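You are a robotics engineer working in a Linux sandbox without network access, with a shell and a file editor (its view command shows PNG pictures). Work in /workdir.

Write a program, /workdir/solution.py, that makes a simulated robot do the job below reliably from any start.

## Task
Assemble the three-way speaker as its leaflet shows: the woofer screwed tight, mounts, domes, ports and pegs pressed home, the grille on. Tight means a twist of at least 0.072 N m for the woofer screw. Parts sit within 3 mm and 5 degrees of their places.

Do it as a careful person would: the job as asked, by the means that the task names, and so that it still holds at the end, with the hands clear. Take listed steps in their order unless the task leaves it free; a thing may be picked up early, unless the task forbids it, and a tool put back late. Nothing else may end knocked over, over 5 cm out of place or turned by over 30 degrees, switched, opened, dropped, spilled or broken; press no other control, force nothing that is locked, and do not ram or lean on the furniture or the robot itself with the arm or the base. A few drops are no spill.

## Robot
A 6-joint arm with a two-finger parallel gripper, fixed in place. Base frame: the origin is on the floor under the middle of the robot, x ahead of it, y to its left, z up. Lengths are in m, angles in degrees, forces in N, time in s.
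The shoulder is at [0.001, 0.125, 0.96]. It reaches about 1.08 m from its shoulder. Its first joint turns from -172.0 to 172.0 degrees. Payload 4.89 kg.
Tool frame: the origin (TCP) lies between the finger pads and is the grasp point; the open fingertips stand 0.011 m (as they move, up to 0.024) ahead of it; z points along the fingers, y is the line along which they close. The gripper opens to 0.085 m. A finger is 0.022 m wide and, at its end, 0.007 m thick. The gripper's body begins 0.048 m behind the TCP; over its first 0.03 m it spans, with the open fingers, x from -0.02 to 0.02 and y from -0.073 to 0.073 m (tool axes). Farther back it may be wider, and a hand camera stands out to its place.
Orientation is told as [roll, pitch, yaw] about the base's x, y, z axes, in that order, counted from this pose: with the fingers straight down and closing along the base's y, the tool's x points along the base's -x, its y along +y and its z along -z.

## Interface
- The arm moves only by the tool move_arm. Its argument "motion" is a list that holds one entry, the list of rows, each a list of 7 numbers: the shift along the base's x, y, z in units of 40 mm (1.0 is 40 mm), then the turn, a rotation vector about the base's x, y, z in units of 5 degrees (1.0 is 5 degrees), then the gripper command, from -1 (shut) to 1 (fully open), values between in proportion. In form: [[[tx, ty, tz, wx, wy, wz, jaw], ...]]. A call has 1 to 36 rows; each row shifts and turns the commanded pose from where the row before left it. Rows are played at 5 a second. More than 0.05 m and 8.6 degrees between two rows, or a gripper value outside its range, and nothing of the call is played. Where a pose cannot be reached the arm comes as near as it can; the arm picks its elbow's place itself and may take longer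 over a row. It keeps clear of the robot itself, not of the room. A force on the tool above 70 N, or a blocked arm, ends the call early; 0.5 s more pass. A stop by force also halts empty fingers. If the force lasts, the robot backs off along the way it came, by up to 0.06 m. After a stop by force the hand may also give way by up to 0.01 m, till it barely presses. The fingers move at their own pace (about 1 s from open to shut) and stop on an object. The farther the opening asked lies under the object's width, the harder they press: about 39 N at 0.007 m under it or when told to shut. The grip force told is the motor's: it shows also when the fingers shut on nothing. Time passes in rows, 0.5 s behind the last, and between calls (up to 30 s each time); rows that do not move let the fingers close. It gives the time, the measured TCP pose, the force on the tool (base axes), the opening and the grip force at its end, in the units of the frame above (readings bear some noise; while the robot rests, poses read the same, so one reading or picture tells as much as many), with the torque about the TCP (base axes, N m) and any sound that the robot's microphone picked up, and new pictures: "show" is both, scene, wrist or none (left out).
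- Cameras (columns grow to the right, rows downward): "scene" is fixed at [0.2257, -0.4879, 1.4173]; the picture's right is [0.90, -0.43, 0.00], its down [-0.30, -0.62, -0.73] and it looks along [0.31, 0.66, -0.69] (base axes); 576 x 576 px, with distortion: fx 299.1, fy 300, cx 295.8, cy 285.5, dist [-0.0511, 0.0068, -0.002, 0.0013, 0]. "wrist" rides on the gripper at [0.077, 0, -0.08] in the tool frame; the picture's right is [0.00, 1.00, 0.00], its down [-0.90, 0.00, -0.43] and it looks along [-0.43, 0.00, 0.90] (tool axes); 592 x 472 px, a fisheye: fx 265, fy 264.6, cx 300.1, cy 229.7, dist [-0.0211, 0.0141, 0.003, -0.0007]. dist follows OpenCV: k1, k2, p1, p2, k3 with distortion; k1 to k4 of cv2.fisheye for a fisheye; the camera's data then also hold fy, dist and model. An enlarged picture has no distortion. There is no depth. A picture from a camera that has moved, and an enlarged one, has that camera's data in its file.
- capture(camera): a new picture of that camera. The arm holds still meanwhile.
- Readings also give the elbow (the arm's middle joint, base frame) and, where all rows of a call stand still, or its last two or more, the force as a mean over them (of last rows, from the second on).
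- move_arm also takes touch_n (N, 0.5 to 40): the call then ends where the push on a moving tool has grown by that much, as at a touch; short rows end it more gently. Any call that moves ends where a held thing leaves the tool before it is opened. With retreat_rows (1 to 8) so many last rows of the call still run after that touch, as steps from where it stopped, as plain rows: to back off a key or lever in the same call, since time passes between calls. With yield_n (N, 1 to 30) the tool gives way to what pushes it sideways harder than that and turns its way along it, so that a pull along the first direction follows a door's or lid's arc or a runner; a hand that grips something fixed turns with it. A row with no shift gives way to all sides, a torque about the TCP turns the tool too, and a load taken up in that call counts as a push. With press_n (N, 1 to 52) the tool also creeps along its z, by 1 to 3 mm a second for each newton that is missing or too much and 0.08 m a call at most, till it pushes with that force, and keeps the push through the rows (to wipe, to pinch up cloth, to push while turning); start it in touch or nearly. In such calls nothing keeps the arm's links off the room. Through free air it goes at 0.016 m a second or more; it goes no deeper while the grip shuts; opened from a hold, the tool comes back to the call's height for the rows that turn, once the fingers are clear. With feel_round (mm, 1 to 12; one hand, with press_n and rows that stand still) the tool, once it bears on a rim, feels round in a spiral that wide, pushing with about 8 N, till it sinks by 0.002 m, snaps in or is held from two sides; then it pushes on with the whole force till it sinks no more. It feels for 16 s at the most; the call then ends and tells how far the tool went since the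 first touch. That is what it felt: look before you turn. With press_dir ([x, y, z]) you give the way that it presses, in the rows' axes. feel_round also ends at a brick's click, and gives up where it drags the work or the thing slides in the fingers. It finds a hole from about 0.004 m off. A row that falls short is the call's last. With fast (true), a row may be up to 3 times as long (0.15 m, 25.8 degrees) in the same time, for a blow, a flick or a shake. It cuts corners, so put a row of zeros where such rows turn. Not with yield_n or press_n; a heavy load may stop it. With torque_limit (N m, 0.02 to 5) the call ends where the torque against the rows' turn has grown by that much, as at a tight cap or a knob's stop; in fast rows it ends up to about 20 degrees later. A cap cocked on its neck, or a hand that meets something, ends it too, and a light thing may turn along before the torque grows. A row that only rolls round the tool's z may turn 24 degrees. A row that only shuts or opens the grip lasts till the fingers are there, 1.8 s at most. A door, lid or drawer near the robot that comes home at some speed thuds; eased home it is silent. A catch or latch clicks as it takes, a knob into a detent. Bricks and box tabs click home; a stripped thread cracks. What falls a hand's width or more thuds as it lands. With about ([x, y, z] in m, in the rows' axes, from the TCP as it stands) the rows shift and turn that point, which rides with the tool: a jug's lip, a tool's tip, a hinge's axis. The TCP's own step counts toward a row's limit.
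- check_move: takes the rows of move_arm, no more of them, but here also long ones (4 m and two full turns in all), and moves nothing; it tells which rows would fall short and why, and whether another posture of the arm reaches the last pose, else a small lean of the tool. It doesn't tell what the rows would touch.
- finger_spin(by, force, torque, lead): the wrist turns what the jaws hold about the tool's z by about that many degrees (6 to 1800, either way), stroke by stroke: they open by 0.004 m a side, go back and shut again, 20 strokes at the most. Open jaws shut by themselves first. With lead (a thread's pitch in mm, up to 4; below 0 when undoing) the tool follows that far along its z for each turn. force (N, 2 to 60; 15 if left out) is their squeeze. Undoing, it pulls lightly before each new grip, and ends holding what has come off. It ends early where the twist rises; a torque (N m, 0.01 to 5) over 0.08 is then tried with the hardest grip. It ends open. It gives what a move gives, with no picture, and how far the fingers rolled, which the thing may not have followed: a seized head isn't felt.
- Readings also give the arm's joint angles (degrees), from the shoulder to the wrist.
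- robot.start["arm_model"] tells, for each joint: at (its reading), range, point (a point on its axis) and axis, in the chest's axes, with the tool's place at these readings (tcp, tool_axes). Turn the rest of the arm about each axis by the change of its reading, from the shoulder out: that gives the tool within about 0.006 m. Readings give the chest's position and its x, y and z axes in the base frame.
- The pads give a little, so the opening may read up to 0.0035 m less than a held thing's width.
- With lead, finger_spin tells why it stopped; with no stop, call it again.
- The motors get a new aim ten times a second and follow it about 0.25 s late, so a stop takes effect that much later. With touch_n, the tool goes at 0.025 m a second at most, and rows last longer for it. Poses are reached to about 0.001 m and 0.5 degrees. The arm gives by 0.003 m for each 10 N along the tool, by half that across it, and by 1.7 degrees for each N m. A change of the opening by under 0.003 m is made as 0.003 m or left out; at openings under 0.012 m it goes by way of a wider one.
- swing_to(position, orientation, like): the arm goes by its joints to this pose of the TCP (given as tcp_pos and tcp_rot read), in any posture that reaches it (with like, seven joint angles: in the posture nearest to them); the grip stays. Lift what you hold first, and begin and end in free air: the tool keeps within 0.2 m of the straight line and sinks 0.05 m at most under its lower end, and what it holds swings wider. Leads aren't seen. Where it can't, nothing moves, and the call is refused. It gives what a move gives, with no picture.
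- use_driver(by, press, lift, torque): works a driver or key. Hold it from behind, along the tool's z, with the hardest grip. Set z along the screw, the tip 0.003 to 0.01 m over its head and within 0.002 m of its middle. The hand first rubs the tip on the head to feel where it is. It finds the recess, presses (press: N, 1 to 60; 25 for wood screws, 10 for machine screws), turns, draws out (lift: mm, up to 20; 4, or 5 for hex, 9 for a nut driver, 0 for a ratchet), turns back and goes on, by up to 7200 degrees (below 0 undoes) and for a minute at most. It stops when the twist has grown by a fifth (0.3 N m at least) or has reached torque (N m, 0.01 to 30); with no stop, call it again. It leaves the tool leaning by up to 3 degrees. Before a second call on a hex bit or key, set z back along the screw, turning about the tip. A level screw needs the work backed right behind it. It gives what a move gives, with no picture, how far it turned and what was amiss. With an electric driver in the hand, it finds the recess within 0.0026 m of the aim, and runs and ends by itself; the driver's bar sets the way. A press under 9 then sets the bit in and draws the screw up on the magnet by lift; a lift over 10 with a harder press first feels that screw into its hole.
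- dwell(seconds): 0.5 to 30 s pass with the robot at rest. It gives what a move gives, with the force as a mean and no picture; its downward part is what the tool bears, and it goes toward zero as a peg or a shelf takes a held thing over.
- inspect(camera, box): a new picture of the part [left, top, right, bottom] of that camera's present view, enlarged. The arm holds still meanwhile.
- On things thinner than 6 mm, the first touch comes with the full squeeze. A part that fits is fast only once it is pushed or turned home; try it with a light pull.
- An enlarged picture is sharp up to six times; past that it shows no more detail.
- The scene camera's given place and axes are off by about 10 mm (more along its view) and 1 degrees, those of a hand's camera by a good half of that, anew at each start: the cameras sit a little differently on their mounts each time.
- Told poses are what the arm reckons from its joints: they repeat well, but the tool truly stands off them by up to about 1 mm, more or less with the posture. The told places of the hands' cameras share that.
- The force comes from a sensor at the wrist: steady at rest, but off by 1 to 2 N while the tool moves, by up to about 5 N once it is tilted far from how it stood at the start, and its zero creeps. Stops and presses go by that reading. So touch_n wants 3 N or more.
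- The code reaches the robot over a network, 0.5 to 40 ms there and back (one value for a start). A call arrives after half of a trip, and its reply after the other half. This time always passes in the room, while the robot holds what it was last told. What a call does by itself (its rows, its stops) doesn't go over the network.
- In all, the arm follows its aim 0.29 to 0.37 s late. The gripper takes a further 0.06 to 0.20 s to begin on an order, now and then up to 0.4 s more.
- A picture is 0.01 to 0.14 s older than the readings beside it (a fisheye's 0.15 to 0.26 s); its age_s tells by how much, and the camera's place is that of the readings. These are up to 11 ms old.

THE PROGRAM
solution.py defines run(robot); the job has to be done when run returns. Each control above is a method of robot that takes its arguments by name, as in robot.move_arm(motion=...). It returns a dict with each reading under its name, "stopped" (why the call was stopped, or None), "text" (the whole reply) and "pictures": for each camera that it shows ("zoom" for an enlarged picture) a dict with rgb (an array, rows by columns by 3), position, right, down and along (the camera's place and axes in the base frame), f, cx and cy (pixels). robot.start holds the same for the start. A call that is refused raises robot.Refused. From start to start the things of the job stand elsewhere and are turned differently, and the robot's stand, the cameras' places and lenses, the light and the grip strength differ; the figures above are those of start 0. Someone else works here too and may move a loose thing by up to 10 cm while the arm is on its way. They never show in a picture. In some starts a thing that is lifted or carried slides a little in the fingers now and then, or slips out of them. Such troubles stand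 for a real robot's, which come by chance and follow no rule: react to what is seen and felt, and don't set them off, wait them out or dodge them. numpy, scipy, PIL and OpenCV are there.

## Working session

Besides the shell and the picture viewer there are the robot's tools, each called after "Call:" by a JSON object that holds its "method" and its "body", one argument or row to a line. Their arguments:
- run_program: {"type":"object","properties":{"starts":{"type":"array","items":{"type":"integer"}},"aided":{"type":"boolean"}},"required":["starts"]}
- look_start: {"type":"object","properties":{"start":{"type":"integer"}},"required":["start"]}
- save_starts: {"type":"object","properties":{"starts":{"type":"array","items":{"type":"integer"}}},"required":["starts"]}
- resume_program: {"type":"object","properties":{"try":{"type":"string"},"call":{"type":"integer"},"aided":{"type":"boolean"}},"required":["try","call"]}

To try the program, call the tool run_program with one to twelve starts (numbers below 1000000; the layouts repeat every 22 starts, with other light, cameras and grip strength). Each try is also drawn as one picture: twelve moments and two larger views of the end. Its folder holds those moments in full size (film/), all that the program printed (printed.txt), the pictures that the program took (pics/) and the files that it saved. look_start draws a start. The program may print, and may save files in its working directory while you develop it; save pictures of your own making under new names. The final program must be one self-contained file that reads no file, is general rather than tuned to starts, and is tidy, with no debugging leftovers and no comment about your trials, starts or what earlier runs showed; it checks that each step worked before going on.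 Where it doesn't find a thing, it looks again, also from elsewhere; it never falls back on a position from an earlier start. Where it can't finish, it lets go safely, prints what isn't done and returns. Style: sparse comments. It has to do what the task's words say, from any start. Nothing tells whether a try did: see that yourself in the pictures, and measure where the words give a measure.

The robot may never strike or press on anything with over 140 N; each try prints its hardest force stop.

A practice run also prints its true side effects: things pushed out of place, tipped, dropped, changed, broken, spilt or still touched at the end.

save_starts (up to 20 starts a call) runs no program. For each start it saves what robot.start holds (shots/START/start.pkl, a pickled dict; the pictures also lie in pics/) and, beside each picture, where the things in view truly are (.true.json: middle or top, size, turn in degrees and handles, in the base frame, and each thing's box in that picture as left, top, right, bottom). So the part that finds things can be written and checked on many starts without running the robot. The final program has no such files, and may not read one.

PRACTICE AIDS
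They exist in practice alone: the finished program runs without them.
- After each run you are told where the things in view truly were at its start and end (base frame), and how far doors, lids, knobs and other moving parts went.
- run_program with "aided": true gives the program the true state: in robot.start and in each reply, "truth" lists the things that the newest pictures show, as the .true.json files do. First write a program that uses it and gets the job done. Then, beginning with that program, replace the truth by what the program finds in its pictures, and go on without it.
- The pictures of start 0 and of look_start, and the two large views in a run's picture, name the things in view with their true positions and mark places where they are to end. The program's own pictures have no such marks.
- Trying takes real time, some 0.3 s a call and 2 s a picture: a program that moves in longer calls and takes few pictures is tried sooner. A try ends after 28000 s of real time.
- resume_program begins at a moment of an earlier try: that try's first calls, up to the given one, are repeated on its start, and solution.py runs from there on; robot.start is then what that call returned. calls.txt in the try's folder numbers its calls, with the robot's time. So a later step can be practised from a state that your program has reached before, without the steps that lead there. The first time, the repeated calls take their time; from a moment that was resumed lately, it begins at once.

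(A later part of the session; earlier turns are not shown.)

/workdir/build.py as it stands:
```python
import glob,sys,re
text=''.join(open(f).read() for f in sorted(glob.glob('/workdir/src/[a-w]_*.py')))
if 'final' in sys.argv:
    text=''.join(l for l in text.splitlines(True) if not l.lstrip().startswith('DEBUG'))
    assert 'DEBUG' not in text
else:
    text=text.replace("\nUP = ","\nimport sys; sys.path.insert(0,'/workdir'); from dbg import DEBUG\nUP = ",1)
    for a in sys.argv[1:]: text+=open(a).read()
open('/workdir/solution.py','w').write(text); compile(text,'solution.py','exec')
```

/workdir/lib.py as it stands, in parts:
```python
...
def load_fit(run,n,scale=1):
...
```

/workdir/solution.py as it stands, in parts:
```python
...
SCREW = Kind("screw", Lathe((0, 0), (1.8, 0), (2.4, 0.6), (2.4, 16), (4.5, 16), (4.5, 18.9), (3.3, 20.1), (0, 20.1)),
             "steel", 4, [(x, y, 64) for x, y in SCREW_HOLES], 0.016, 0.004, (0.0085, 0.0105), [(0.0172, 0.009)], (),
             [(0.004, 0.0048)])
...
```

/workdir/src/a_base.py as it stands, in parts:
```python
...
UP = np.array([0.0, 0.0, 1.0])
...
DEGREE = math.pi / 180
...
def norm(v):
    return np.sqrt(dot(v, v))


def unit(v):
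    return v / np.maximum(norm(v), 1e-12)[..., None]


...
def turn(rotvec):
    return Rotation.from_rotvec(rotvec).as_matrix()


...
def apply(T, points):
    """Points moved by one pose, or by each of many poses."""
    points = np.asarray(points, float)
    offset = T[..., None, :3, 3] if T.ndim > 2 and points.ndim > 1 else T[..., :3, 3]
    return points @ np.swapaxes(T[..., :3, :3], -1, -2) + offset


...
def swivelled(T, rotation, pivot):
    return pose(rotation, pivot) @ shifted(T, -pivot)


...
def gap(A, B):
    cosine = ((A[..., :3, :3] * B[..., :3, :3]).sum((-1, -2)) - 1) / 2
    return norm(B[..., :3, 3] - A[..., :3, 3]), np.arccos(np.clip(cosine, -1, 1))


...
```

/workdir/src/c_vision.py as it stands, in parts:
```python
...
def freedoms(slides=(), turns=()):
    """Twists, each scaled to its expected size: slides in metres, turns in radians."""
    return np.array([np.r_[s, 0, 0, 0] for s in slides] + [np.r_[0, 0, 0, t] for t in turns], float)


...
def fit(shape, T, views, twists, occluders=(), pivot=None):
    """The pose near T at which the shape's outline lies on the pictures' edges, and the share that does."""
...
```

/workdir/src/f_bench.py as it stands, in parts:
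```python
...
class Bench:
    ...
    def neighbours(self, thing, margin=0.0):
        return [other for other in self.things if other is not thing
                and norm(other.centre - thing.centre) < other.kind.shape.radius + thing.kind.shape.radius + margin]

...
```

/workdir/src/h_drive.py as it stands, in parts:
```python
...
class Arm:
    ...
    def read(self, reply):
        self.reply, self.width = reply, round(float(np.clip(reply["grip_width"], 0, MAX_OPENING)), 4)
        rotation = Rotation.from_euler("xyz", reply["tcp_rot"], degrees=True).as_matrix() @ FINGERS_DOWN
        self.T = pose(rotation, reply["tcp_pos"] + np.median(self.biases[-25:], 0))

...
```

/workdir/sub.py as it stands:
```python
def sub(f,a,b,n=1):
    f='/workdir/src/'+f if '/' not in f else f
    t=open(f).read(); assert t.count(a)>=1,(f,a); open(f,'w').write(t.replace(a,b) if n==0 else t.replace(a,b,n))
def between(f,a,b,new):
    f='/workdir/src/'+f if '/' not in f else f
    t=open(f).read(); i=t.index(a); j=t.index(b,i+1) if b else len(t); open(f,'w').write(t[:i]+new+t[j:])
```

View /workdir/v/m.jpg

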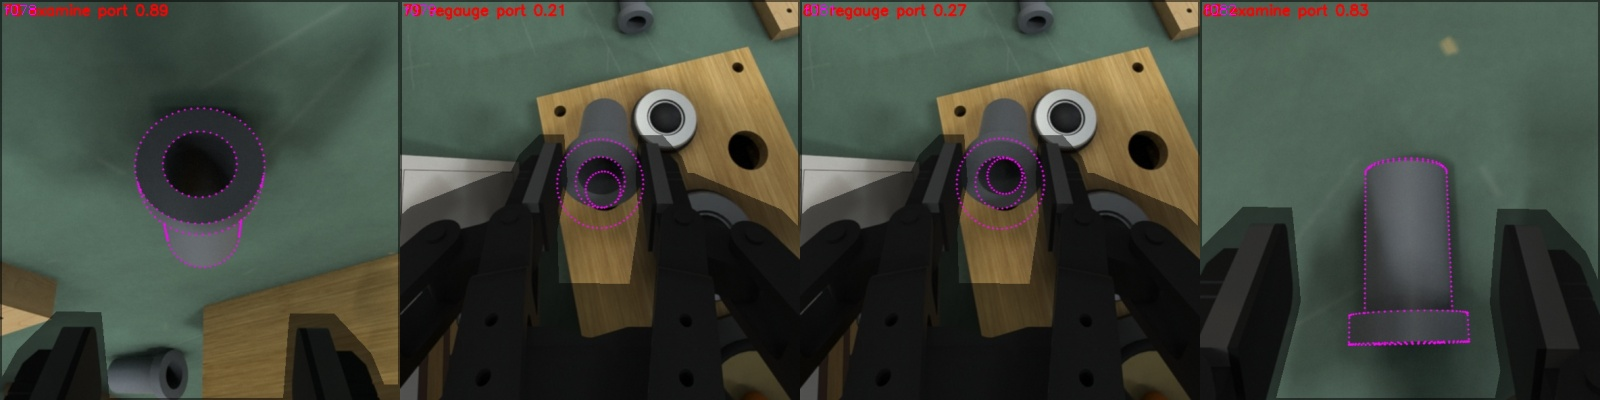

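```bash
cd /workdir; export OMP_NUM_THREADS=1 OPENBLAS_NUM_THREADS=1; cat > t98.py <<'EOF'
from lib import *
import re
for d in sorted(glob.glob('runs/0[345]*')):
    try: log=open(d+'/log.txt').read().splitlines()
    except Exception: continue
    for i,l in enumerate(log):
        if 'TROUBLE' in l and 'made out in the fingers' in l:
            n=int([x for x in log[:i] if 'regauge' in x][-1].split('#')[1].split()[0])
            try: dd,b,t,views=load_fit(d,n)
            except Exception as e: print(d,n,e); continue
            b.things=[x for x in b.things if x is t or x.kind is not t.kind or norm(x.centre-t.centre)>0.02]
            tool=dd['tool']; closing=tool[:3,1]; shape=t.kind.shape
            ray,grip=unit(t.centre-views[0].eye),apply(t.T,UP*t.kind.grips[0][0]); across=unit(np.cross(closing,ray))
            tw=freedoms([across*.004,ray*.004,closing*.0004],[closing*.22,across*.02,ray*.02]); R=[]
            for a in (0,.45,-.45,.9,-.9,1.35,-1.35):
                T,q=fit(shape,swivelled(t.T,turn(closing*a),grip),views,tw,b.neighbours(t),grip); R.append((round(q,2),round(gap(T,t.T)[1]/DEGREE)))
            print(d,n,t.kind.name,R)
EOF
python3 t98.py
```

```text
runs/050_start124 123 peg [(np.float64(0.24), 1), (np.float64(0.35), 16), (np.float64(0.24), 32), (np.float64(0.22), 54), (np.float64(0.2), 60), (np.float64(0.22), 49), (np.float64(0.58), 71)]
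runs/050_start124 134 peg [(np.float64(0.42), 6), (np.float64(0.37), 11), (np.float64(0.22), 16), (np.float64(0.46), 46), (np.float64(0.17), 57), (np.float64(0.46), 50), (np.float64(0.37), 86)]
runs/054_start146 81 port [(np.float64(0.27), 8), (np.float64(0.85), 44), (np.float64(0.21), 35), (np.float64(0.85), 44), (np.float64(0.14), 63), (np.float64(0.85), 44), (np.float64(0.08), 87)]
```

```bash
cd /workdir; export OMP_NUM_THREADS=1 OPENBLAS_NUM_THREADS=1; cat > _ed.py <<'EOF'
from sub import *
between('i_job.py','        fits = []\n        for doubt, (slide, swing)','        T, quality = max(fits, key=second)\n        if quality < (0.25','''        fits, stages = [], ((0.001, 0.008, 0), (0.0015, 0.05, 0), (0.004, 0.22, 0), (0.004, 0.22, 3), (0.004, 0.22, -3))
        for doubt, (slide, swing, swings) in enumerate(stages):
            depth = slide * (0.15 if thing.kind is SCREW else 1)
            twists = freedoms([across * slide, ray * depth, closing * 0.0004],
                              [closing * swing, across * 0.02, ray * 0.02])
            guess = swivelled(thing.T, turn(closing * swing * swings), grip)
            T, quality = fit(shape, guess, views, twists, self.bench.neighbours(thing), grip)
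            DEBUG.fit("regauge", thing, T, quality, views)
            fits.append((T, quality - 0.06 * doubt))
            if quality > 0.75 or doubt > 1 and max(map(second, fits)) > 0.4:
                break
''')
EOF
python3 _ed.py; python3 build.py; awk 'length>120' solution.py | grep -v DEBUG; cp -r src old/src_ctx9b
```

```text
(no output)
```

Call:
{"method": "run_program", "body": {
  "starts": [133,134,135,136,137,138]
}}

```text
start 133: the program ran to its end; ended at 1400 s after 706 calls; force stops 0; side effects: none; picture: runs/055_start133/film.png
truly, at the start (base frame, m): three-way cabinet middle [0.752, 0.473, 0.758], turned 137.0 degrees; square woofer middle [1.019, 0.371, 0.753], turned 147.0 degrees; slatted grille middle [0.511, 0.683, 0.725], turned -41.0 degrees; midrange mount middle [0.548, 0.387, 0.74], turned 99.0 degrees; dome midrange middle [0.946, 0.244, 0.739], turned -128.0 degrees; tweeter mount middle [0.663, 0.355, 0.735], turned -49.0 degrees; dome tweeter middle [0.875, 0.086, 0.734], turned -113.0 degrees; bass port middle [0.619, 0.242, 0.736], turned 142.0 degrees; bass port middle [0.848, 0.285, 0.736], turned 117.0 degrees; grille peg middle [0.615, 0.392, 0.727], turned -149.0 degrees; grille peg middle [0.651, 0.291, 0.727], turned 68.0 degrees; peg block middle [0.424, 0.537, 0.73], turned -45.0 degrees
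truly, at the end (base frame, m): three-way cabinet middle [0.751, 0.471, 0.758], turned 137.0 degrees; square woofer middle [0.796, 0.428, 0.785], turned 137.0 degrees; slatted grille middle [0.751, 0.47, 0.831], turned -43.0 degrees; midrange mount middle [0.733, 0.487, 0.782], turned 88.0 degrees; dome midrange middle [0.733, 0.487, 0.795], turned -112.0 degrees; tweeter mount middle [0.678, 0.539, 0.787], turned -32.0 degrees; dome tweeter middle [0.678, 0.539, 0.8], turned -81.0 degrees; bass port middle [0.668, 0.481, 0.778], turned 134.0 degrees; bass port middle [0.734, 0.553, 0.778], turned 150.0 degrees; grille peg middle [0.704, 0.605, 0.812], turned -118.0 degrees; leaflet middle [0.895, 0.7, 0.853], turned -36.0 degrees; screw block middle [0.788, 0.166, 0.73], turned -45.0 degrees
truly, parts that move: way bar (green end pushed in: it drives in; red: o slides from -5 (shut) to 5 (open) mm: 5 at the start, 5 to 5 on the way, 5 at the end
stopped in row 12: the held thing left the tool; trying again
The speaker is assembled.

start 134: the program ran to its end; ended at 1433 s after 754 calls; force stops 0; side effects: none; picture: runs/055_start134/film.png
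truly, at the start (base frame, m): three-way cabinet middle [0.736, 0.235, 0.758], turned 46.0 degrees; square woofer middle [0.913, 0.173, 0.753], turned 42.0 degrees; slatted grille middle [0.476, 0.472, 0.725], turned -45.0 degrees; midrange mount middle [0.484, 0.144, 0.74], turned -131.0 degrees; dome midrange middle [0.81, 0.059, 0.739], turned -14.0 degrees; tweeter mount middle [0.675, 0.449, 0.735], turned 43.0 degrees; dome tweeter middle [0.856, -0.012, 0.734], turned -167.0 degrees; bass port middle [0.551, 0.075, 0.736], turned -7.0 degrees; bass port middle [0.626, -0.005, 0.736], turned -3.0 degrees; grille peg middle [0.542, 0.257, 0.727], turned -116.0 degrees; grille peg middle [0.25, 0.325, 0.727], turned -148.0 degrees; grille peg middle [0.388, 0.482, 0.727], turned 46.0 degrees; grille peg middle [0.394, 0.245, 0.727], turned -72.0 degrees; peg block middle [0.395, 0.302, 0.73], turned -58.0 degrees
truly, at the end (base frame, m): three-way cabinet middle [0.731, 0.233, 0.758], turned 46.0 degrees; square woofer middle [0.687, 0.189, 0.785], turned 45.0 degrees; slatted grille middle [0.731, 0.233, 0.831], turned -135.0 degrees; midrange mount middle [0.747, 0.25, 0.782], turned 139.0 degrees; dome midrange middle [0.747, 0.25, 0.795], turned 21.0 degrees; tweeter mount middle [0.801, 0.304, 0.787], turned 28.0 degrees; dome tweeter middle [0.801, 0.304, 0.8], turned -137.0 degrees; bass port middle [0.813, 0.247, 0.778], turned 123.0 degrees; bass port middle [0.743, 0.316, 0.778], turned 124.0 degrees; grille peg middle [0.595, 0.19, 0.812], turned 136.0 degrees; grille peg middle [0.689, 0.097, 0.812], turned 31.0 degrees; grille peg middle [0.866, 0.277, 0.812], turned 19.0 degrees; leaflet middle [0.918, 0.44, 0.853], turned -46.0 degrees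; peg block middle [0.395, 0.302, 0.73], turned -58.0 degrees
truly, parts that move: way bar (green end pushed in: it drives in; red: o slides from -5 (shut) to 5 (open) mm: 5 at the start, 5 to 5 on the way, 5 at the end; electric cross screwdriver shaft turns from 0 (shut) to 360 (open) degrees: 0 at the start, 0 to 0 on the way, 0 at the end
the woofer's holes are not over the cabinet's; trying again
the screw is not tight; trying again
the midrange dome is not where it was; trying again
The speaker is assembled.

start 135: the program ran to its end; ended at 1367 s after 710 calls; force stops 0; side effects: none; picture: runs/055_start135/film.png
truly, at the start (base frame, m): three-way cabinet middle [0.795, 0.421, 0.758], turned 133.0 degrees; square woofer middle [0.884, 0.203, 0.753], turned -121.0 degrees; slatted grille middle [0.551, 0.661, 0.725], turned -42.0 degrees; midrange mount middle [0.593, 0.326, 0.74], turned 132.0 degrees; dome midrange middle [0.683, 0.088, 0.739], turned 180.0 degrees; tweeter mount middle [0.507, 0.292, 0.735], turned 112.0 degrees; dome tweeter middle [0.676, 0.225, 0.734], turned -58.0 degrees; bass port middle [0.595, 0.194, 0.736], turned -67.0 degrees; bass port middle [0.626, 0.26, 0.736], turned -138.0 degrees; grille peg middle [0.57, 0.434, 0.727], turned -25.0 degrees; grille peg middle [0.695, 0.321, 0.727], turned 104.0 degrees; grille peg middle [0.516, 0.75, 0.737], turned -149.0 degrees; grille peg middle [0.303, 0.465, 0.727], turned 37.0 degrees
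truly, at the end (base frame, m): three-way cabinet middle [0.792, 0.421, 0.758], turned 132.0 degrees; square woofer middle [0.833, 0.376, 0.785], turned -138.0 degrees; slatted grille middle [0.792, 0.422, 0.831], turned -48.0 degrees; midrange mount middle [0.776, 0.439, 0.782], turned 113.0 degrees; dome midrange middle [0.776, 0.439, 0.795], turned -154.0 degrees; tweeter mount middle [0.725, 0.495, 0.787], turned 123.0 degrees; dome tweeter middle [0.725, 0.495, 0.8], turned -46.0 degrees; bass port middle [0.783, 0.504, 0.778], turned -124.0 degrees; bass port middle [0.71, 0.439, 0.778], turned -109.0 degrees; grille peg middle [0.757, 0.559, 0.812], turned 161.0 degrees; leaflet middle [0.981, 0.581, 0.853], turned -49.0 degrees; electric cross screwdriver middle [0.994, 0.129, 0.879], turned 54.0 degrees; cross screwdriver middle [1.042, 0.196, 0.821], turned 54.0 degrees
truly, parts that move: way bar (green end pushed in: it drives in; red: o slides from -5 (shut) to 5 (open) mm: 5 at the start, 5 to 5 on the way, 5 at the end
the woofer was not gripped; trying again
the screw is not tight; trying again
the screw is not tight; trying again
The speaker is assembled.

start 136: the program ran to its end; ended at 1417 s after 733 calls; force stops 0; side effects: none; picture: runs/055_start136/film.png
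truly, at the start (base frame, m): three-way cabinet middle [0.799, 0.458, 0.758], turned 146.0 degrees; square woofer middle [1.031, 0.345, 0.753], turned -77.0 degrees; slatted grille middle [0.534, 0.685, 0.725], turned -47.0 degrees; midrange mount middle [0.571, 0.382, 0.74], turned 26.0 degrees; dome midrange middle [0.855, 0.226, 0.739], turned -54.0 degrees; tweeter mount middle [0.661, 0.334, 0.735], turned -34.0 degrees; dome tweeter middle [0.928, 0.135, 0.734], turned 100.0 degrees; bass port middle [0.599, 0.272, 0.736], turned 32.0 degrees; bass port middle [0.935, 0.033, 0.736], turned -95.0 degrees; grille peg middle [0.551, 0.552, 0.737], turned -122.0 degrees; grille peg middle [0.529, 0.5, 0.727], turned -133.0 degrees; grille peg middle [0.655, 0.193, 0.727], turned 112.0 degrees; grille peg middle [0.716, 0.269, 0.727], turned -172.0 degrees; screw block middle [0.824, 0.131, 0.73], turned -45.0 degrees
truly, at the end (base frame, m): three-way cabinet middle [0.798, 0.457, 0.758], turned 146.0 degrees; square woofer middle [0.849, 0.422, 0.785], turned -34.0 degrees; slatted grille middle [0.798, 0.457, 0.831], turned -34.0 degrees; midrange mount middle [0.778, 0.471, 0.782], turned 37.0 degrees; dome midrange middle [0.778, 0.471, 0.795], turned -29.0 degrees; tweeter mount middle [0.715, 0.514, 0.787], turned -24.0 degrees; dome tweeter middle [0.715, 0.514, 0.8], turned 124.0 degrees; bass port middle [0.714, 0.455, 0.778], turned 132.0 degrees; bass port middle [0.769, 0.536, 0.778], turned -180.0 degrees; grille peg middle [0.731, 0.583, 0.812], turned -96.0 degrees; leaflet middle [1.006, 0.636, 0.853], turned -46.0 degrees; electric cross screwdriver middle [1.042, 0.123, 0.879], turned 39.0 degrees
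The speaker is assembled.

start 137: the program ran to its end; ended at 1358 s after 729 calls; force stops 1, the hardest at 70 N; side effects: none; picture: runs/055_start137/film.png
truly, at the start (base frame, m): three-way cabinet middle [0.742, 0.318, 0.758], turned -45.0 degrees; square woofer middle [1.001, 0.23, 0.753], turned -152.0 degrees; slatted grille middle [0.532, 0.561, 0.725], turned -44.0 degrees; woofer screw middle [0.656, 0.23, 0.723], turned 143.0 degrees; midrange mount middle [0.542, 0.315, 0.74], turned -48.0 degrees; dome midrange middle [0.802, 0.106, 0.739], turned -37.0 degrees; tweeter mount middle [0.893, 0.192, 0.735], turned 136.0 degrees; dome tweeter middle [0.921, 0.077, 0.734], turned 45.0 degrees; bass port middle [0.599, 0.259, 0.736], turned 21.0 degrees; bass port middle [0.75, -0.052, 0.735], turned 169.0 degrees; grille peg middle [0.508, 0.658, 0.737], turned 23.0 degrees; grille peg middle [0.429, 0.3, 0.727], turned -85.0 degrees; grille peg middle [0.566, 0.172, 0.727], turned -162.0 degrees; grille peg middle [0.499, 0.236, 0.727], turned -45.0 degrees; screw block middle [0.788, 0.025, 0.73], turned -45.0 degrees; peg block middle [0.424, 0.396, 0.73], turned -45.0 degrees
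truly, at the end (base frame, m): three-way cabinet middle [0.74, 0.32, 0.758], turned -45.0 degrees; square woofer middle [0.696, 0.363, 0.785], turned -135.0 degrees; slatted grille middle [0.74, 0.319, 0.831], turned -45.0 degrees; midrange mount middle [0.757, 0.303, 0.782], turned -63.0 degrees; dome midrange middle [0.757, 0.303, 0.795], turned -21.0 degrees; tweeter mount middle [0.811, 0.249, 0.787], turned 136.0 degrees; dome tweeter middle [0.811, 0.249, 0.8], turned 61.0 degrees; bass port middle [0.823, 0.306, 0.778], turned 119.0 degrees; bass port middle [0.753, 0.237, 0.778], turned 138.0 degrees; grille peg middle [0.783, 0.184, 0.812], turned -111.0 degrees; leaflet middle [0.874, 0.591, 0.853], turned -46.0 degrees; screw block middle [0.788, 0.025, 0.73], turned -45.0 degrees; peg block middle [0.424, 0.396, 0.73], turned -45.0 degrees
the screw is not tight; trying again
The speaker is assembled.

start 138: the program ran to its end; ended at 1227 s after 629 calls; force stops 0; side effects: none; picture: runs/055_start138/film.png
truly, at the start (base frame, m): three-way cabinet middle [0.749, 0.474, 0.758], turned -40.0 degrees; square woofer middle [0.926, 0.315, 0.753], turned -165.0 degrees; slatted grille middle [0.533, 0.726, 0.725], turned -39.0 degrees; midrange mount middle [0.346, 0.661, 0.74], turned 135.0 degrees; dome midrange middle [0.796, 0.25, 0.739], turned -43.0 degrees; tweeter mount middle [0.619, 0.404, 0.735], turned -4.0 degrees; dome tweeter middle [0.892, 0.154, 0.734], turned 134.0 degrees; bass port middle [0.498, 0.391, 0.736], turned 20.0 degrees; bass port middle [0.706, 0.279, 0.736], turned 63.0 degrees; grille peg middle [0.516, 0.643, 0.737], turned -146.0 degrees; grille peg middle [0.663, 0.68, 0.737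], turned 177.0 degrees; grille peg middle [0.532, 0.43, 0.727], turned 160.0 degrees; grille peg middle [0.576, 0.318, 0.727], turned -156.0 degrees
truly, at the end (base frame, m): three-way cabinet middle [0.748, 0.474, 0.758], turned -40.0 degrees; square woofer middle [0.7, 0.514, 0.785], turned -130.0 degrees; slatted grille middle [0.748, 0.474, 0.831], turned -40.0 degrees; midrange mount middle [0.766, 0.458, 0.782], turned 93.0 degrees; dome midrange middle [0.766, 0.458, 0.795], turned -23.0 degrees; tweeter mount middle [0.824, 0.409, 0.787], turned -14.0 degrees; dome tweeter middle [0.824, 0.409, 0.8], turned 153.0 degrees; bass port middle [0.768, 0.393, 0.778], turned -127.0 degrees; bass port middle [0.831, 0.467, 0.778], turned 153.0 degrees; grille peg middle [0.801, 0.342, 0.812], turned 155.0 degrees; grille peg middle [0.609, 0.505, 0.812], turned 176.0 degrees; grille peg middle [0.695, 0.606, 0.812], turned 155.0 degrees; leaflet middle [0.985, 0.651, 0.853], turned -45.0 degrees; screw block middle [0.788, 0.166, 0.73], turned -45.0 degrees
The speaker is assembled.
```

```bash
cd /workdir; ls; ls src; wc -l src/*; ls runs | tail -20; grep -n -i -E "force|not tight|not gripped|not over|slip" runs/055_start137/log.txt | head -40
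```

```text
E1.pkl
__pycache__
_ed.py
build.py
cases.py
collect.py
data
dbg.py
dev.py
drop.py
e1.py
e2.py
e3.py
e4.py
e5.py
e6.py
held.pkl
lg
lib.py
mont.py
o1
o2
o2.npy
old
p1.py
pics
resume.py
runs
shots
show.py
show_truth.py
solution.py
src
start0
stress.py
sub.py
t1.py
t10.py
t11.py
t12.py
t13.py
t14.py
t15.py
t16.py
t17.py
t18.py
t19.py
t2.py
t20.py
t21.py
t22.py
t23.py
t24.py
t25.py
t26.py
t27.py
t28.py
t29.py
t3.py
t30.py
t31.py
t32.py
t33.py
t34.py
t35.py
t36.py
t37.py
t38.py
t39.py
t4.py
t40.py
t41.py
t42.py
t43.py
t44.py
t45.py
t46.py
t47.py
t48.py
t49.py
t5.py
t50.py
t51.py
t52.py
t53.py
t54.py
t55.py
t56.py
t57.py
t58.py
t59.py
t6.py
t60.py
t61.py
t62.py
t63.py
t64.py
t65.py
t66.py
t67.py
t68.py
t69.py
t7.py
t70.py
t71.py
t72.py
t73.py
t74.py
t75.py
t76.py
t77.py
t78.py
t79.py
t8.py
t80.py
t81.py
t82.py
t83.py
t84.py
t85.py
t86.py
t87.py
t88.py
t89.py
t9.py
t90.py
t91.py
t92.py
t93.py
t94.py
t95.py
t96.py
t97.py
t98.py
tr
tumbled_truth.pkl
v
x1.py
__pycache__
a_base.py
b_shapes.py
c_vision.py
d_kit.py
e_arm.py
f_bench.py
g_plan.py
h_drive.py
i_job.py
      0 src/__pycache__
    135 src/a_base.py
    176 src/b_shapes.py
    236 src/c_vision.py
    102 src/d_kit.py
    117 src/e_arm.py
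    411 src/f_bench.py
    426 src/g_plan.py
    164 src/h_drive.py
    634 src/i_job.py
   2401 total
050_start124
050_start126
050_start128
050_start130
050_start131
051_start126
052_start126
053_start126
054_start132
054_start140
054_start146
054_start148
054_start152
054_start153
055_start133
055_start134
055_start135
055_start136
055_start137
055_start138
213: 642.6   882    move {'torque_limit': 0.07, 'fast': True} | stopped in row 10: the force on the tool passed its limit at 70 N (the readings are from after the stop) |  F [0.9, -0.3, 1.2] err [-0.29  0.03  2.38]
214: 642.6   882 stroke 159 of 338 0.07 stopped in row 10: the force on the tool 0 clear 3.6 M [0.04, 0.14, 0.02] F [0.9, -0.3, 1.2] None
228: 694.0   945 TROUBLE the screw is not tight
276: 858.4  1108 feel time: 858.4 tcp_pos: [0.7576, 0.3016, 0.8157] tcp_rot: [0.1, -0.2, 165.1] ft_force: [0.8, -0.7, 2.3] mean force: [-0.94, -0.5, 5.21] moment: [0.11, 0.13, 0.01] grip_width: 0.06 grasp_force: 34.6 joint angles: [13.2, 46.6, 0.0, 73.1, 119.4, 90.0, -151.9] elbow: [0.359, 0.0769, 1.252] joints allow a turn about the tool's z of: [320.0, -20.0] the tool went since the first touch: [-0.0001, -0.0002, -0
294: 892.2  1136 feel time: 892.2 tcp_pos: [0.8113, 0.2473, 0.8197] tcp_rot: [0.0, -0.1, 150.0] ft_force: [0.8, -0.4, 1.9] mean force: [-0.63, 0.25, 5.97] moment: [0.08, 0.12, 0.01] grip_width: 0.0437 grasp_force: 35.3 joint angles: [8.5, 50.2, 0.0, 65.5, 115.7, 90.0, -141.5] elbow: [0.382, 0.0551, 1.2321] joints allow a turn about the tool's z of: [310.0, -30.0] the tool went since the first touch: [-0.0003, -0.0004, 
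312: 930.1  1166 feel time: 930.1 tcp_pos: [0.7551, 0.3028, 0.8242] tcp_rot: [-0.2, 0.4, 120.7] ft_force: [0.5, -1.7, 0.8] mean force: [0.49, -0.84, 4.36] moment: [0.1, 0.12, 0.0] grip_width: 0.0559 grasp_force: 35.3 joint angles: [13.5, 45.5, 0.0, 73.8, 119.7, 90.3, -107.2] elbow: [0.3531, 0.0779, 1.2581] joints allow a turn about the tool's z of: [280.0, -60.0] the tool went since the first touch: [-0.003, 0.0013, 0.
330: 968.4  1198 feel time: 968.4 tcp_pos: [0.8103, 0.2493, 0.8268] tcp_rot: [0.1, -0.2, 90.1] ft_force: [0.5, -0.9, 0.8] mean force: [-0.86, -0.57, 6.59] moment: [0.08, 0.01, 0.02] grip_width: 0.0396 grasp_force: 34.8 joint angles: [8.6, 49.7, 0.0, 65.4, 115.0, 89.8, -81.5] elbow: [0.3801, 0.0549, 1.235] joints allow a turn about the tool's z of: [250.0, -90.0] the tool went since the first touch: [0.0011, 0.0005, 0.0wc: src/__pycache__: Is a directory
```

```bash
cd /workdir; sed -n 195,240p runs/055_start137/log.txt | cut -c1-260; cat src/h_drive.py
```

```text
 550.0   778 stroke 14 of 36 0.115 stopped in row 6: the torque grew by the 0.0087 clear 0.3 M [0.02, 0.11, 0.0] F [0.9, 0.0, -0.2] None
 553.3   781    move {'torque_limit': 0.08, 'fast': True} | stopped in row 5: the torque grew by the amount asked |  F [1.0, -0.3, -0.2] err [ 0.18  0.08 -0.13]
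 553.3   781 stroke 8 of 36 0.08 stopped in row 5: the torque grew by the 0.0087 clear 0.3 M [0.08, 0.1, -0.02] F [1.0, -0.3, -0.2] None
 556.2   785    #39 register cabinet q 0.97 d [-0.37  0.08 -0.22] rot [0.   0.   0.02]
 556.2   786    #40 sight screw q 0.81 d [-0.11  0.29 -0.77] rot [-0.18 -0.19  0.  ] rise -0.77 astray 0.34 tilt [-0.26 -0.01]
 556.2   786 checkpoint 13 cpu 92 MB 630
 556.2   786 ===== screw 3 tight
 559.1   789    #41 register cabinet q 0.9 d [-0.03 -0.04  0.31] rot [0.   0.   0.03]
 559.1   789    #42 sight screw q 0.75 d [ 0.16 -0.06 -0.56] rot [ 0.21  0.38 -0.  ] rise 4.06 astray 0.07 tilt [-0.26  0.07]
 559.1   789 tighten: sweep 337.5 lean 0
 563.7   794    move {'touch_n': 4} | stopped in row 8: touch |  F [1.0, -0.1, 0.1] err [-0.01 -0.02  4.79]
 563.7   794 floor [-0.01 -0.02 -0.21] [1.0, -0.1, 0.1]
 571.5   806 stroke 337 of 338 0.07 None 0.0087 clear 0.3 M [0.06, 0.12, 0.0] F [1.0, -0.4, -2.1] None
 585.4   821 stroke 337 of 338 0.07 None 0.0087 clear 1 M [-0.01, 0.09, 0.02] F [0.8, 0.1, -0.3] None
 598.5   836 stroke 337 of 338 0.07 None 0.0087 clear 0.3 M [0.03, 0.1, 0.01] F [1.0, -0.3, -0.5] None
 610.3   849 stroke 338 of 338 0.07 None 0.0087 clear 0.5 M [0.01, 0.09, 0.0] F [-0.2, 0.2, 0.3] None
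 621.3   862 stroke 338 of 338 0.07 None 0.0087 clear 0.4 M [0.0, 0.14, -0.01] F [1.4, 0.1, 0.1] None
 632.2   872 stroke 338 of 338 0.07 None 0.0087 clear 0.1 M [0.0, 0.15, 0.0] F [0.3, -3.3, 0.0] None
 642.6   882    move {'torque_limit': 0.07, 'fast': True} | stopped in row 10: the force on the tool passed its limit at 70 N (the readings are from after the stop) |  F [0.9, -0.3, 1.2] err [-0.29  0.03  2.38]
 642.6   882 stroke 159 of 338 0.07 stopped in row 10: the force on the tool 0 clear 3.6 M [0.04, 0.14, 0.02] F [0.9, -0.3, 1.2] None
 651.3   890    move {'torque_limit': 0.08, 'fast': True} | stopped in row 5: the torque grew by the amount asked |  F [0.9, -0.5, -0.2] err [ 0.19  0.09 -0.17]
 651.3   890 stroke 14 of 36 0.08 stopped in row 5: the torque grew by the 0.0087 clear 0.2 M [0.02, 0.09, -0.04] F [0.9, -0.5, -0.2] None
 660.7   901 stroke 36 of 36 0.115 None 0.0087 clear 0.1 M [0.1, 0.13, 0.04] F [1.1, -0.3, -0.2] None
 669.5   910 stroke 36 of 36 0.08 None 0.0087 clear 0.2 M [0.0, 0.05, 0.02] F [0.4, 0.0, -0.2] None
 672.6   913    move {'torque_limit': 0.07, 'fast': True} | stopped in row 3: the torque grew by the amount asked |  F [0.7, -0.3, -0.2] err [ 0.07 -0.16  0.04]
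 672.6   913 stroke 8 of 338 0.07 stopped in row 3: the torque grew by the 0.0087 clear 1.2 M [0.06, 0.09, -0.05] F [0.7, -0.3, -0.2] None
 681.6   921 stroke 36 of 36 0.08 None 0.0087 clear 0.1 M [0.06, 0.06, 0.01] F [0.4, -0.3, -0.2] None
 684.7   924    move {'torque_limit': 0.07, 'fast': True} | stopped in row 3: the torque grew by the amount asked |  F [0.6, -0.1, 4.3] err [ 0.39 -0.08  2.31]
 684.7   924 stroke 6 of 338 0.07 stopped in row 3: the torque grew by the 0 clear 3.5 M [0.01, 0.04, -0.02] F [0.6, -0.1, 4.3] None
 691.5   941    move {'torque_limit': 0.08, 'fast': True} | stopped in row 3: the torque grew by the amount asked |  F [0.7, -0.1, -0.2] err [ 0.54 -1.34  0.1 ]
 691.5   941 stroke 1 of 36 0.08 stopped in row 3: the torque grew by the 0.0087 clear 0.1 M [0.01, 0.09, -0.03] F [0.7, -0.1, -0.2] None
 694.0   945    #43 register cabinet q 0.92 d [-0.27  0.21  0.09] rot [0.   0.   0.02]
 694.0   945    #44 sight screw q 0.77 d [ 0.17  0.02 -2.43] rot [-0.34  0.27 -0.  ] rise -0.43 astray 0.21 tilt [-0.04  0.43]
 694.0   945 TROUBLE the screw is not tight
 696.0   948    #45 register cabinet q 0.92 d [ 0.05 -0.18 -0.08] rot [0. 0. 0.]
 696.0   948    #46 sight screw q 0.77 d [ 0.03 -0.05  0.03] rot [-0.25 -0.07  0.  ] rise -0.41 astray 0.23 tilt [-0.26  0.56]
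 696.0   948 tighten: sweep 337.5 lean 0
 700.5   952    move {'touch_n': 4} | stopped in row 8: touch |  F [0.6, -0.1, 0.8] err [-0.09  0.34  4.67]
 700.5   952 floor [-0.09  0.34 -0.33] [0.6, -0.1, 0.8]
 703.1   956    move {'torque_limit': 0.07, 'fast': True} | stopped in row 3: the torque grew by the amount asked |  F [0.1, -0.3, 0.5] err [ 0.12 -0.17 -0.13]
 703.1   956 stroke 2 of 338 0.07 stopped in row 3: the torque grew by the 0.0087 clear 1 M [0.02, 0.07, -0.02] F [0.1, -0.3, 0.5] None
 710.7   968    move {'torque_limit': 0.08, 'fast': True} | stopped in row 6: the torque grew by the amount asked |  F [0.7, -0.3, 0.4] err [-0.23 -0.22  0.29]
 710.7   968 stroke 14 of 36 0.08 stopped in row 6: the torque grew by the 0.0087 clear 0.9 M [0.06, 0.11, -0.06] F [0.7, -0.3, 0.4] None
 719.8   979 stroke 36 of 36 0.115 None 0.0087 clear 0.9 M [0.04, 0.05, 0.02] F [0.1, -0.3, 0.0] None
 725.4   983    move {'torque_limit': 0.08, 'fast': True} | stopped in row 3: the torque grew by the amount asked |  F [0.6, -0.4, 0.4] err [-0.24  0.01 -0.13]
 725.4   983 stroke 1 of 36 0.08 stopped in row 3: the torque grew by the 0.0087 clear 0.3 M [0.05, 0.07, -0.03] F [0.6, -0.4, 0.4] None


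# ---------------------------------------------------------------- driving the arm

def straight(A, B, step=0.045):
    shift, angle = gap(A, B)
    count = max(math.ceil(max(shift / step, angle / (8 * DEGREE))), 1)
    return list(between(A, B, np.arange(1, count + 1) / count))


class Arm:
    def __init__(self, robot):
        self.robot, self.kinematics = robot, Kinematics(robot.start)
        self.lens, self.opening = Lens(mat_tint([robot.start["pictures"]["wrist"]])), MAX_OPENING
        self.biases, self.mount_readings = [np.zeros(3)], []
        self.read(robot.start)
        self.fisheye = self.view(robot.start["pictures"]["wrist"])
        self.aim = self.T

    def read(self, reply):
        self.reply, self.width = reply, round(float(np.clip(reply["grip_width"], 0, MAX_OPENING)), 4)
        rotation = Rotation.from_euler("xyz", reply["tcp_rot"], degrees=True).as_matrix() @ FINGERS_DOWN
        self.T = pose(rotation, reply["tcp_pos"] + np.median(self.biases[-25:], 0))

    def view(self, picture):
        view = View(picture, self.lens)
        if len(self.biases) < 36:
            self.locate_camera(view)
        hide_hand(view, self.width)
        self.T = view.told @ inverse(self.lens.mount)
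        self.biases.append(self.T[:3, 3] - self.reply["tcp_pos"])
        DEBUG.keep(picture, self)
        return view

    def locate_camera(self, view):
        """Tells a shift of the camera on the hand from a bias of the pose readings, which does not turn with it."""
        tool = view.told @ inverse(CAMERA_MOUNT)
        self.mount_readings.append(np.column_stack([tool[:3, :3], np.eye(3), tool[:3, 3] - self.reply["tcp_pos"]]))
        system = np.vstack([*self.mount_readings, 0.1 * np.eye(3, 7, 3)])
        shift = np.linalg.lstsq(system[:, :6], system[:, 6], rcond=None)[0][:3]
        self.lens.mount = shifted(CAMERA_MOUNT, shift * (norm(shift) > 0.0007))

    def wide(self):
        return self.view(self.robot.capture(camera="wrist")["pictures"]["wrist"])

    def zoom(self, point, radius):
        self.fisheye.told = self.T @ self.lens.mount
        rim = self.fisheye.project(point + radius * heading(np.arange(4) * math.pi / 2) @ self.fisheye.told[:3, :3].T)
        size = vec(*self.fisheye.clear.shape[::-1]) - 1
        low = np.clip(rim.min(0), 0, size - 40)
        box = np.r_[low, np.clip(rim.max(0), low + 40, size)]
        return self.view(self.robot.inspect(camera="wrist", box=box.round().astype(int).tolist())["pictures"]["zoom"])

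    def move(self, poses, **guards):
        """Plays a row for each pose; gives the reason for a stop."""
        for first in range(0, len(poses), 36):
            chain = np.array([self.aim, *poses[first:first + 36]])
            turns = rotvec_of(chain[1:, :3, :3] @ np.swapaxes(chain[:-1, :3, :3], 1, 2))
            jaws = np.full(len(turns), np.clip(2 * self.opening / MAX_OPENING - 1, -1, 1))
            rows = np.column_stack([np.diff(chain[:, :3, 3], axis=0) / 0.04, turns / (5 * DEGREE), jaws])
            self.read(self.robot.move_arm(motion=[rows.round(5).tolist()], **guards))
            DEBUG.move(self, chain, guards)
            # Rows go on from the arm's own aim, about which its true pose scatters; a stop resets that aim.
            shift, angle = gap(self.T, chain[-1])
            astray = self.reply["stopped"] or shift > 0.0013 or angle > DEGREE
            self.aim = self.T if astray else between(chain[-1], self.T, 0.3 * (np.abs(rows[:, :6]).max() > 1e-4))
            if astray:
                break
        return self.reply["stopped"]

    def glide(self, poses):
        """Moves through free air and comes to rest."""
        for _ in range(4 + len(poses) // 36):
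            stop = self.move([*poses, poses[-1], poses[-1]])
            # Open fingers that have only borne on a part are also told that it has left them.
            if stop and not ("left the tool" in stop and self.opening > 0):
                raise Trouble(stop.split(";")[0])
            shifts, angles = gap(np.array(poses), self.T)
            if not stop and shifts[-1] < 0.003 and angles[-1] < 0.05:
                return
            nearest = (shifts + 0.1 * angles).argmin()
            poses = [*straight(self.aim, poses[nearest]), *poses[nearest + 1:]]
        self.kinematics.refused.append(self.kinematics.solve(poses[-1])[0])
        raise Trouble("the arm fell short")

    def settle(self, B, weights, tolerance):
        """Aims at B again until the tool is that near, along the axes that count."""
        for _ in range(4):
            if norm((self.T - B)[:3, 3] * weights) > tolerance:
                self.move([B])

    def shift(self, offset):
        self.glide(straight(self.aim, shifted(self.aim, offset)))

    def lower(self, B, force, way=UP, gently=(0.006, 0.0)):
        """Comes down to B along `way`, gently between two heights over it; gives the distance left at a touch."""
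        height = max((self.aim - B)[:3, 3] @ way, 0.001)
        above, high, low = (shifted(B, way * rise) for rise in np.clip((height, *gently), 0, height))
        poses = straight(self.aim, above) + straight(above, high, 0.02) + straight(high, low, 0.0015)
        stop = self.move([*poses, *straight(low, B, 0.02)], touch_n=force)
        return max((self.T - B)[:3, 3] @ way, 1e-6) if stop else 0.0

    def feel(self, force, radius):
        """Feels round, so many mm wide, for the hole on whose rim the held part bears; tells whether it sank in."""
        stop = self.move([self.aim] * 5, press_n=force, press_dir=[0, 0, -1], feel_round=radius)
        DEBUG("feel", self.reply["text"].replace("\n", " ")[:400])
        return "sank" in str(stop) or "snap" in str(self.reply.get("heard"))

    def push(self, force):
        """Presses straight down; tells whether something snapped home."""
        self.move([self.aim] * 7, press_n=force, press_dir=[0, 0, -1])
        DEBUG("push", self.reply.get("heard"), self.width, self.reply["ft_force"])
        return "snap" in str(self.reply.get("heard"))

    def grip(self, opening):
        if abs(opening - self.opening) > 0.001:
            self.opening = opening
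            self.move([self.aim])


class Ratchet:
    """Turns a screw with the fingertips, stroke by stroke, just clear of the face that its head closes on."""
    OPENING, LEAD, CLEARANCE, STEP = 0.016, 0.0008, 0.0004, 23 * DEGREE

    def __init__(self, arm, start, foot):
        self.arm, self.start, self.foot = arm, start, foot
        self.angle = 0.0

    def poses(self, first, last, step, rise):
        turns = turn(np.outer(np.linspace(first, last, math.ceil(abs(last - first) / step) + 1), -UP))
        return shifted(swivelled(self.start, turns, self.foot), UP * rise)

    def stroke(self, angle, torque, step=STEP):
        """Takes a new grip and turns, drawn down by the thread; tells whether the screw withstood that torque."""
        arm, rise = self.arm, self.CLEARANCE + self.LEAD * angle / (2 * math.pi)
        back, forth = self.poses(self.angle, 0, self.STEP, rise), self.poses(0, angle, step, rise)
        arm.opening = self.OPENING
        arm.move([arm.aim, *back], fast=True)
        arm.settle(forth[0], UP, 0.00026)
        arm.opening = 0.0
        stop = arm.move(forth @ inverse(forth[0]) @ arm.aim, torque_limit=torque, fast=True)
        turned = -azimuth((arm.T[:3, :3] @ self.start[:3, :3].T)[:, 0])
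        self.angle = max((turned + 0.1) % (2 * math.pi) - 0.1, 0.0)
        arm.aim = arm.aim if stop else shifted(forth[-1], -UP * self.LEAD * angle / (2 * math.pi))
        DEBUG("stroke", round(self.angle / DEGREE), "of", round(angle / DEGREE), torque, stop and stop[:40], arm.width, "clear", (arm.T[2, 3] - self.start[2, 3]) * 1000, "M", arm.reply["moment"], "F", arm.reply["ft_force"], arm.reply.get("heard"))
        return "torque" in str(stop) and self.gripping and arm.T[2, 3] > self.start[2, 3] + 0.0001

    @property
    def gripping(self):
        return abs(self.arm.width - SCREW.shape.width) < 0.002

    def tighten(self, sweep):
        """Runs the screw in and turns it hard; tells whether it then stands the twist that counts as tight."""
        short, slowly = min(sweep, 36 * DEGREE), 4 * DEGREE
        for _ in range(math.ceil(8 * 2 * math.pi / sweep)):
            if not self.stroke(sweep, 0.07) and self.gripping:
                continue
            if self.stroke(short, 0.08, slowly):
                self.stroke(short, 0.115, slowly)
                if self.stroke(short, 0.08, slowly):
                    return True
            if not self.gripping:
                break
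        return False
```

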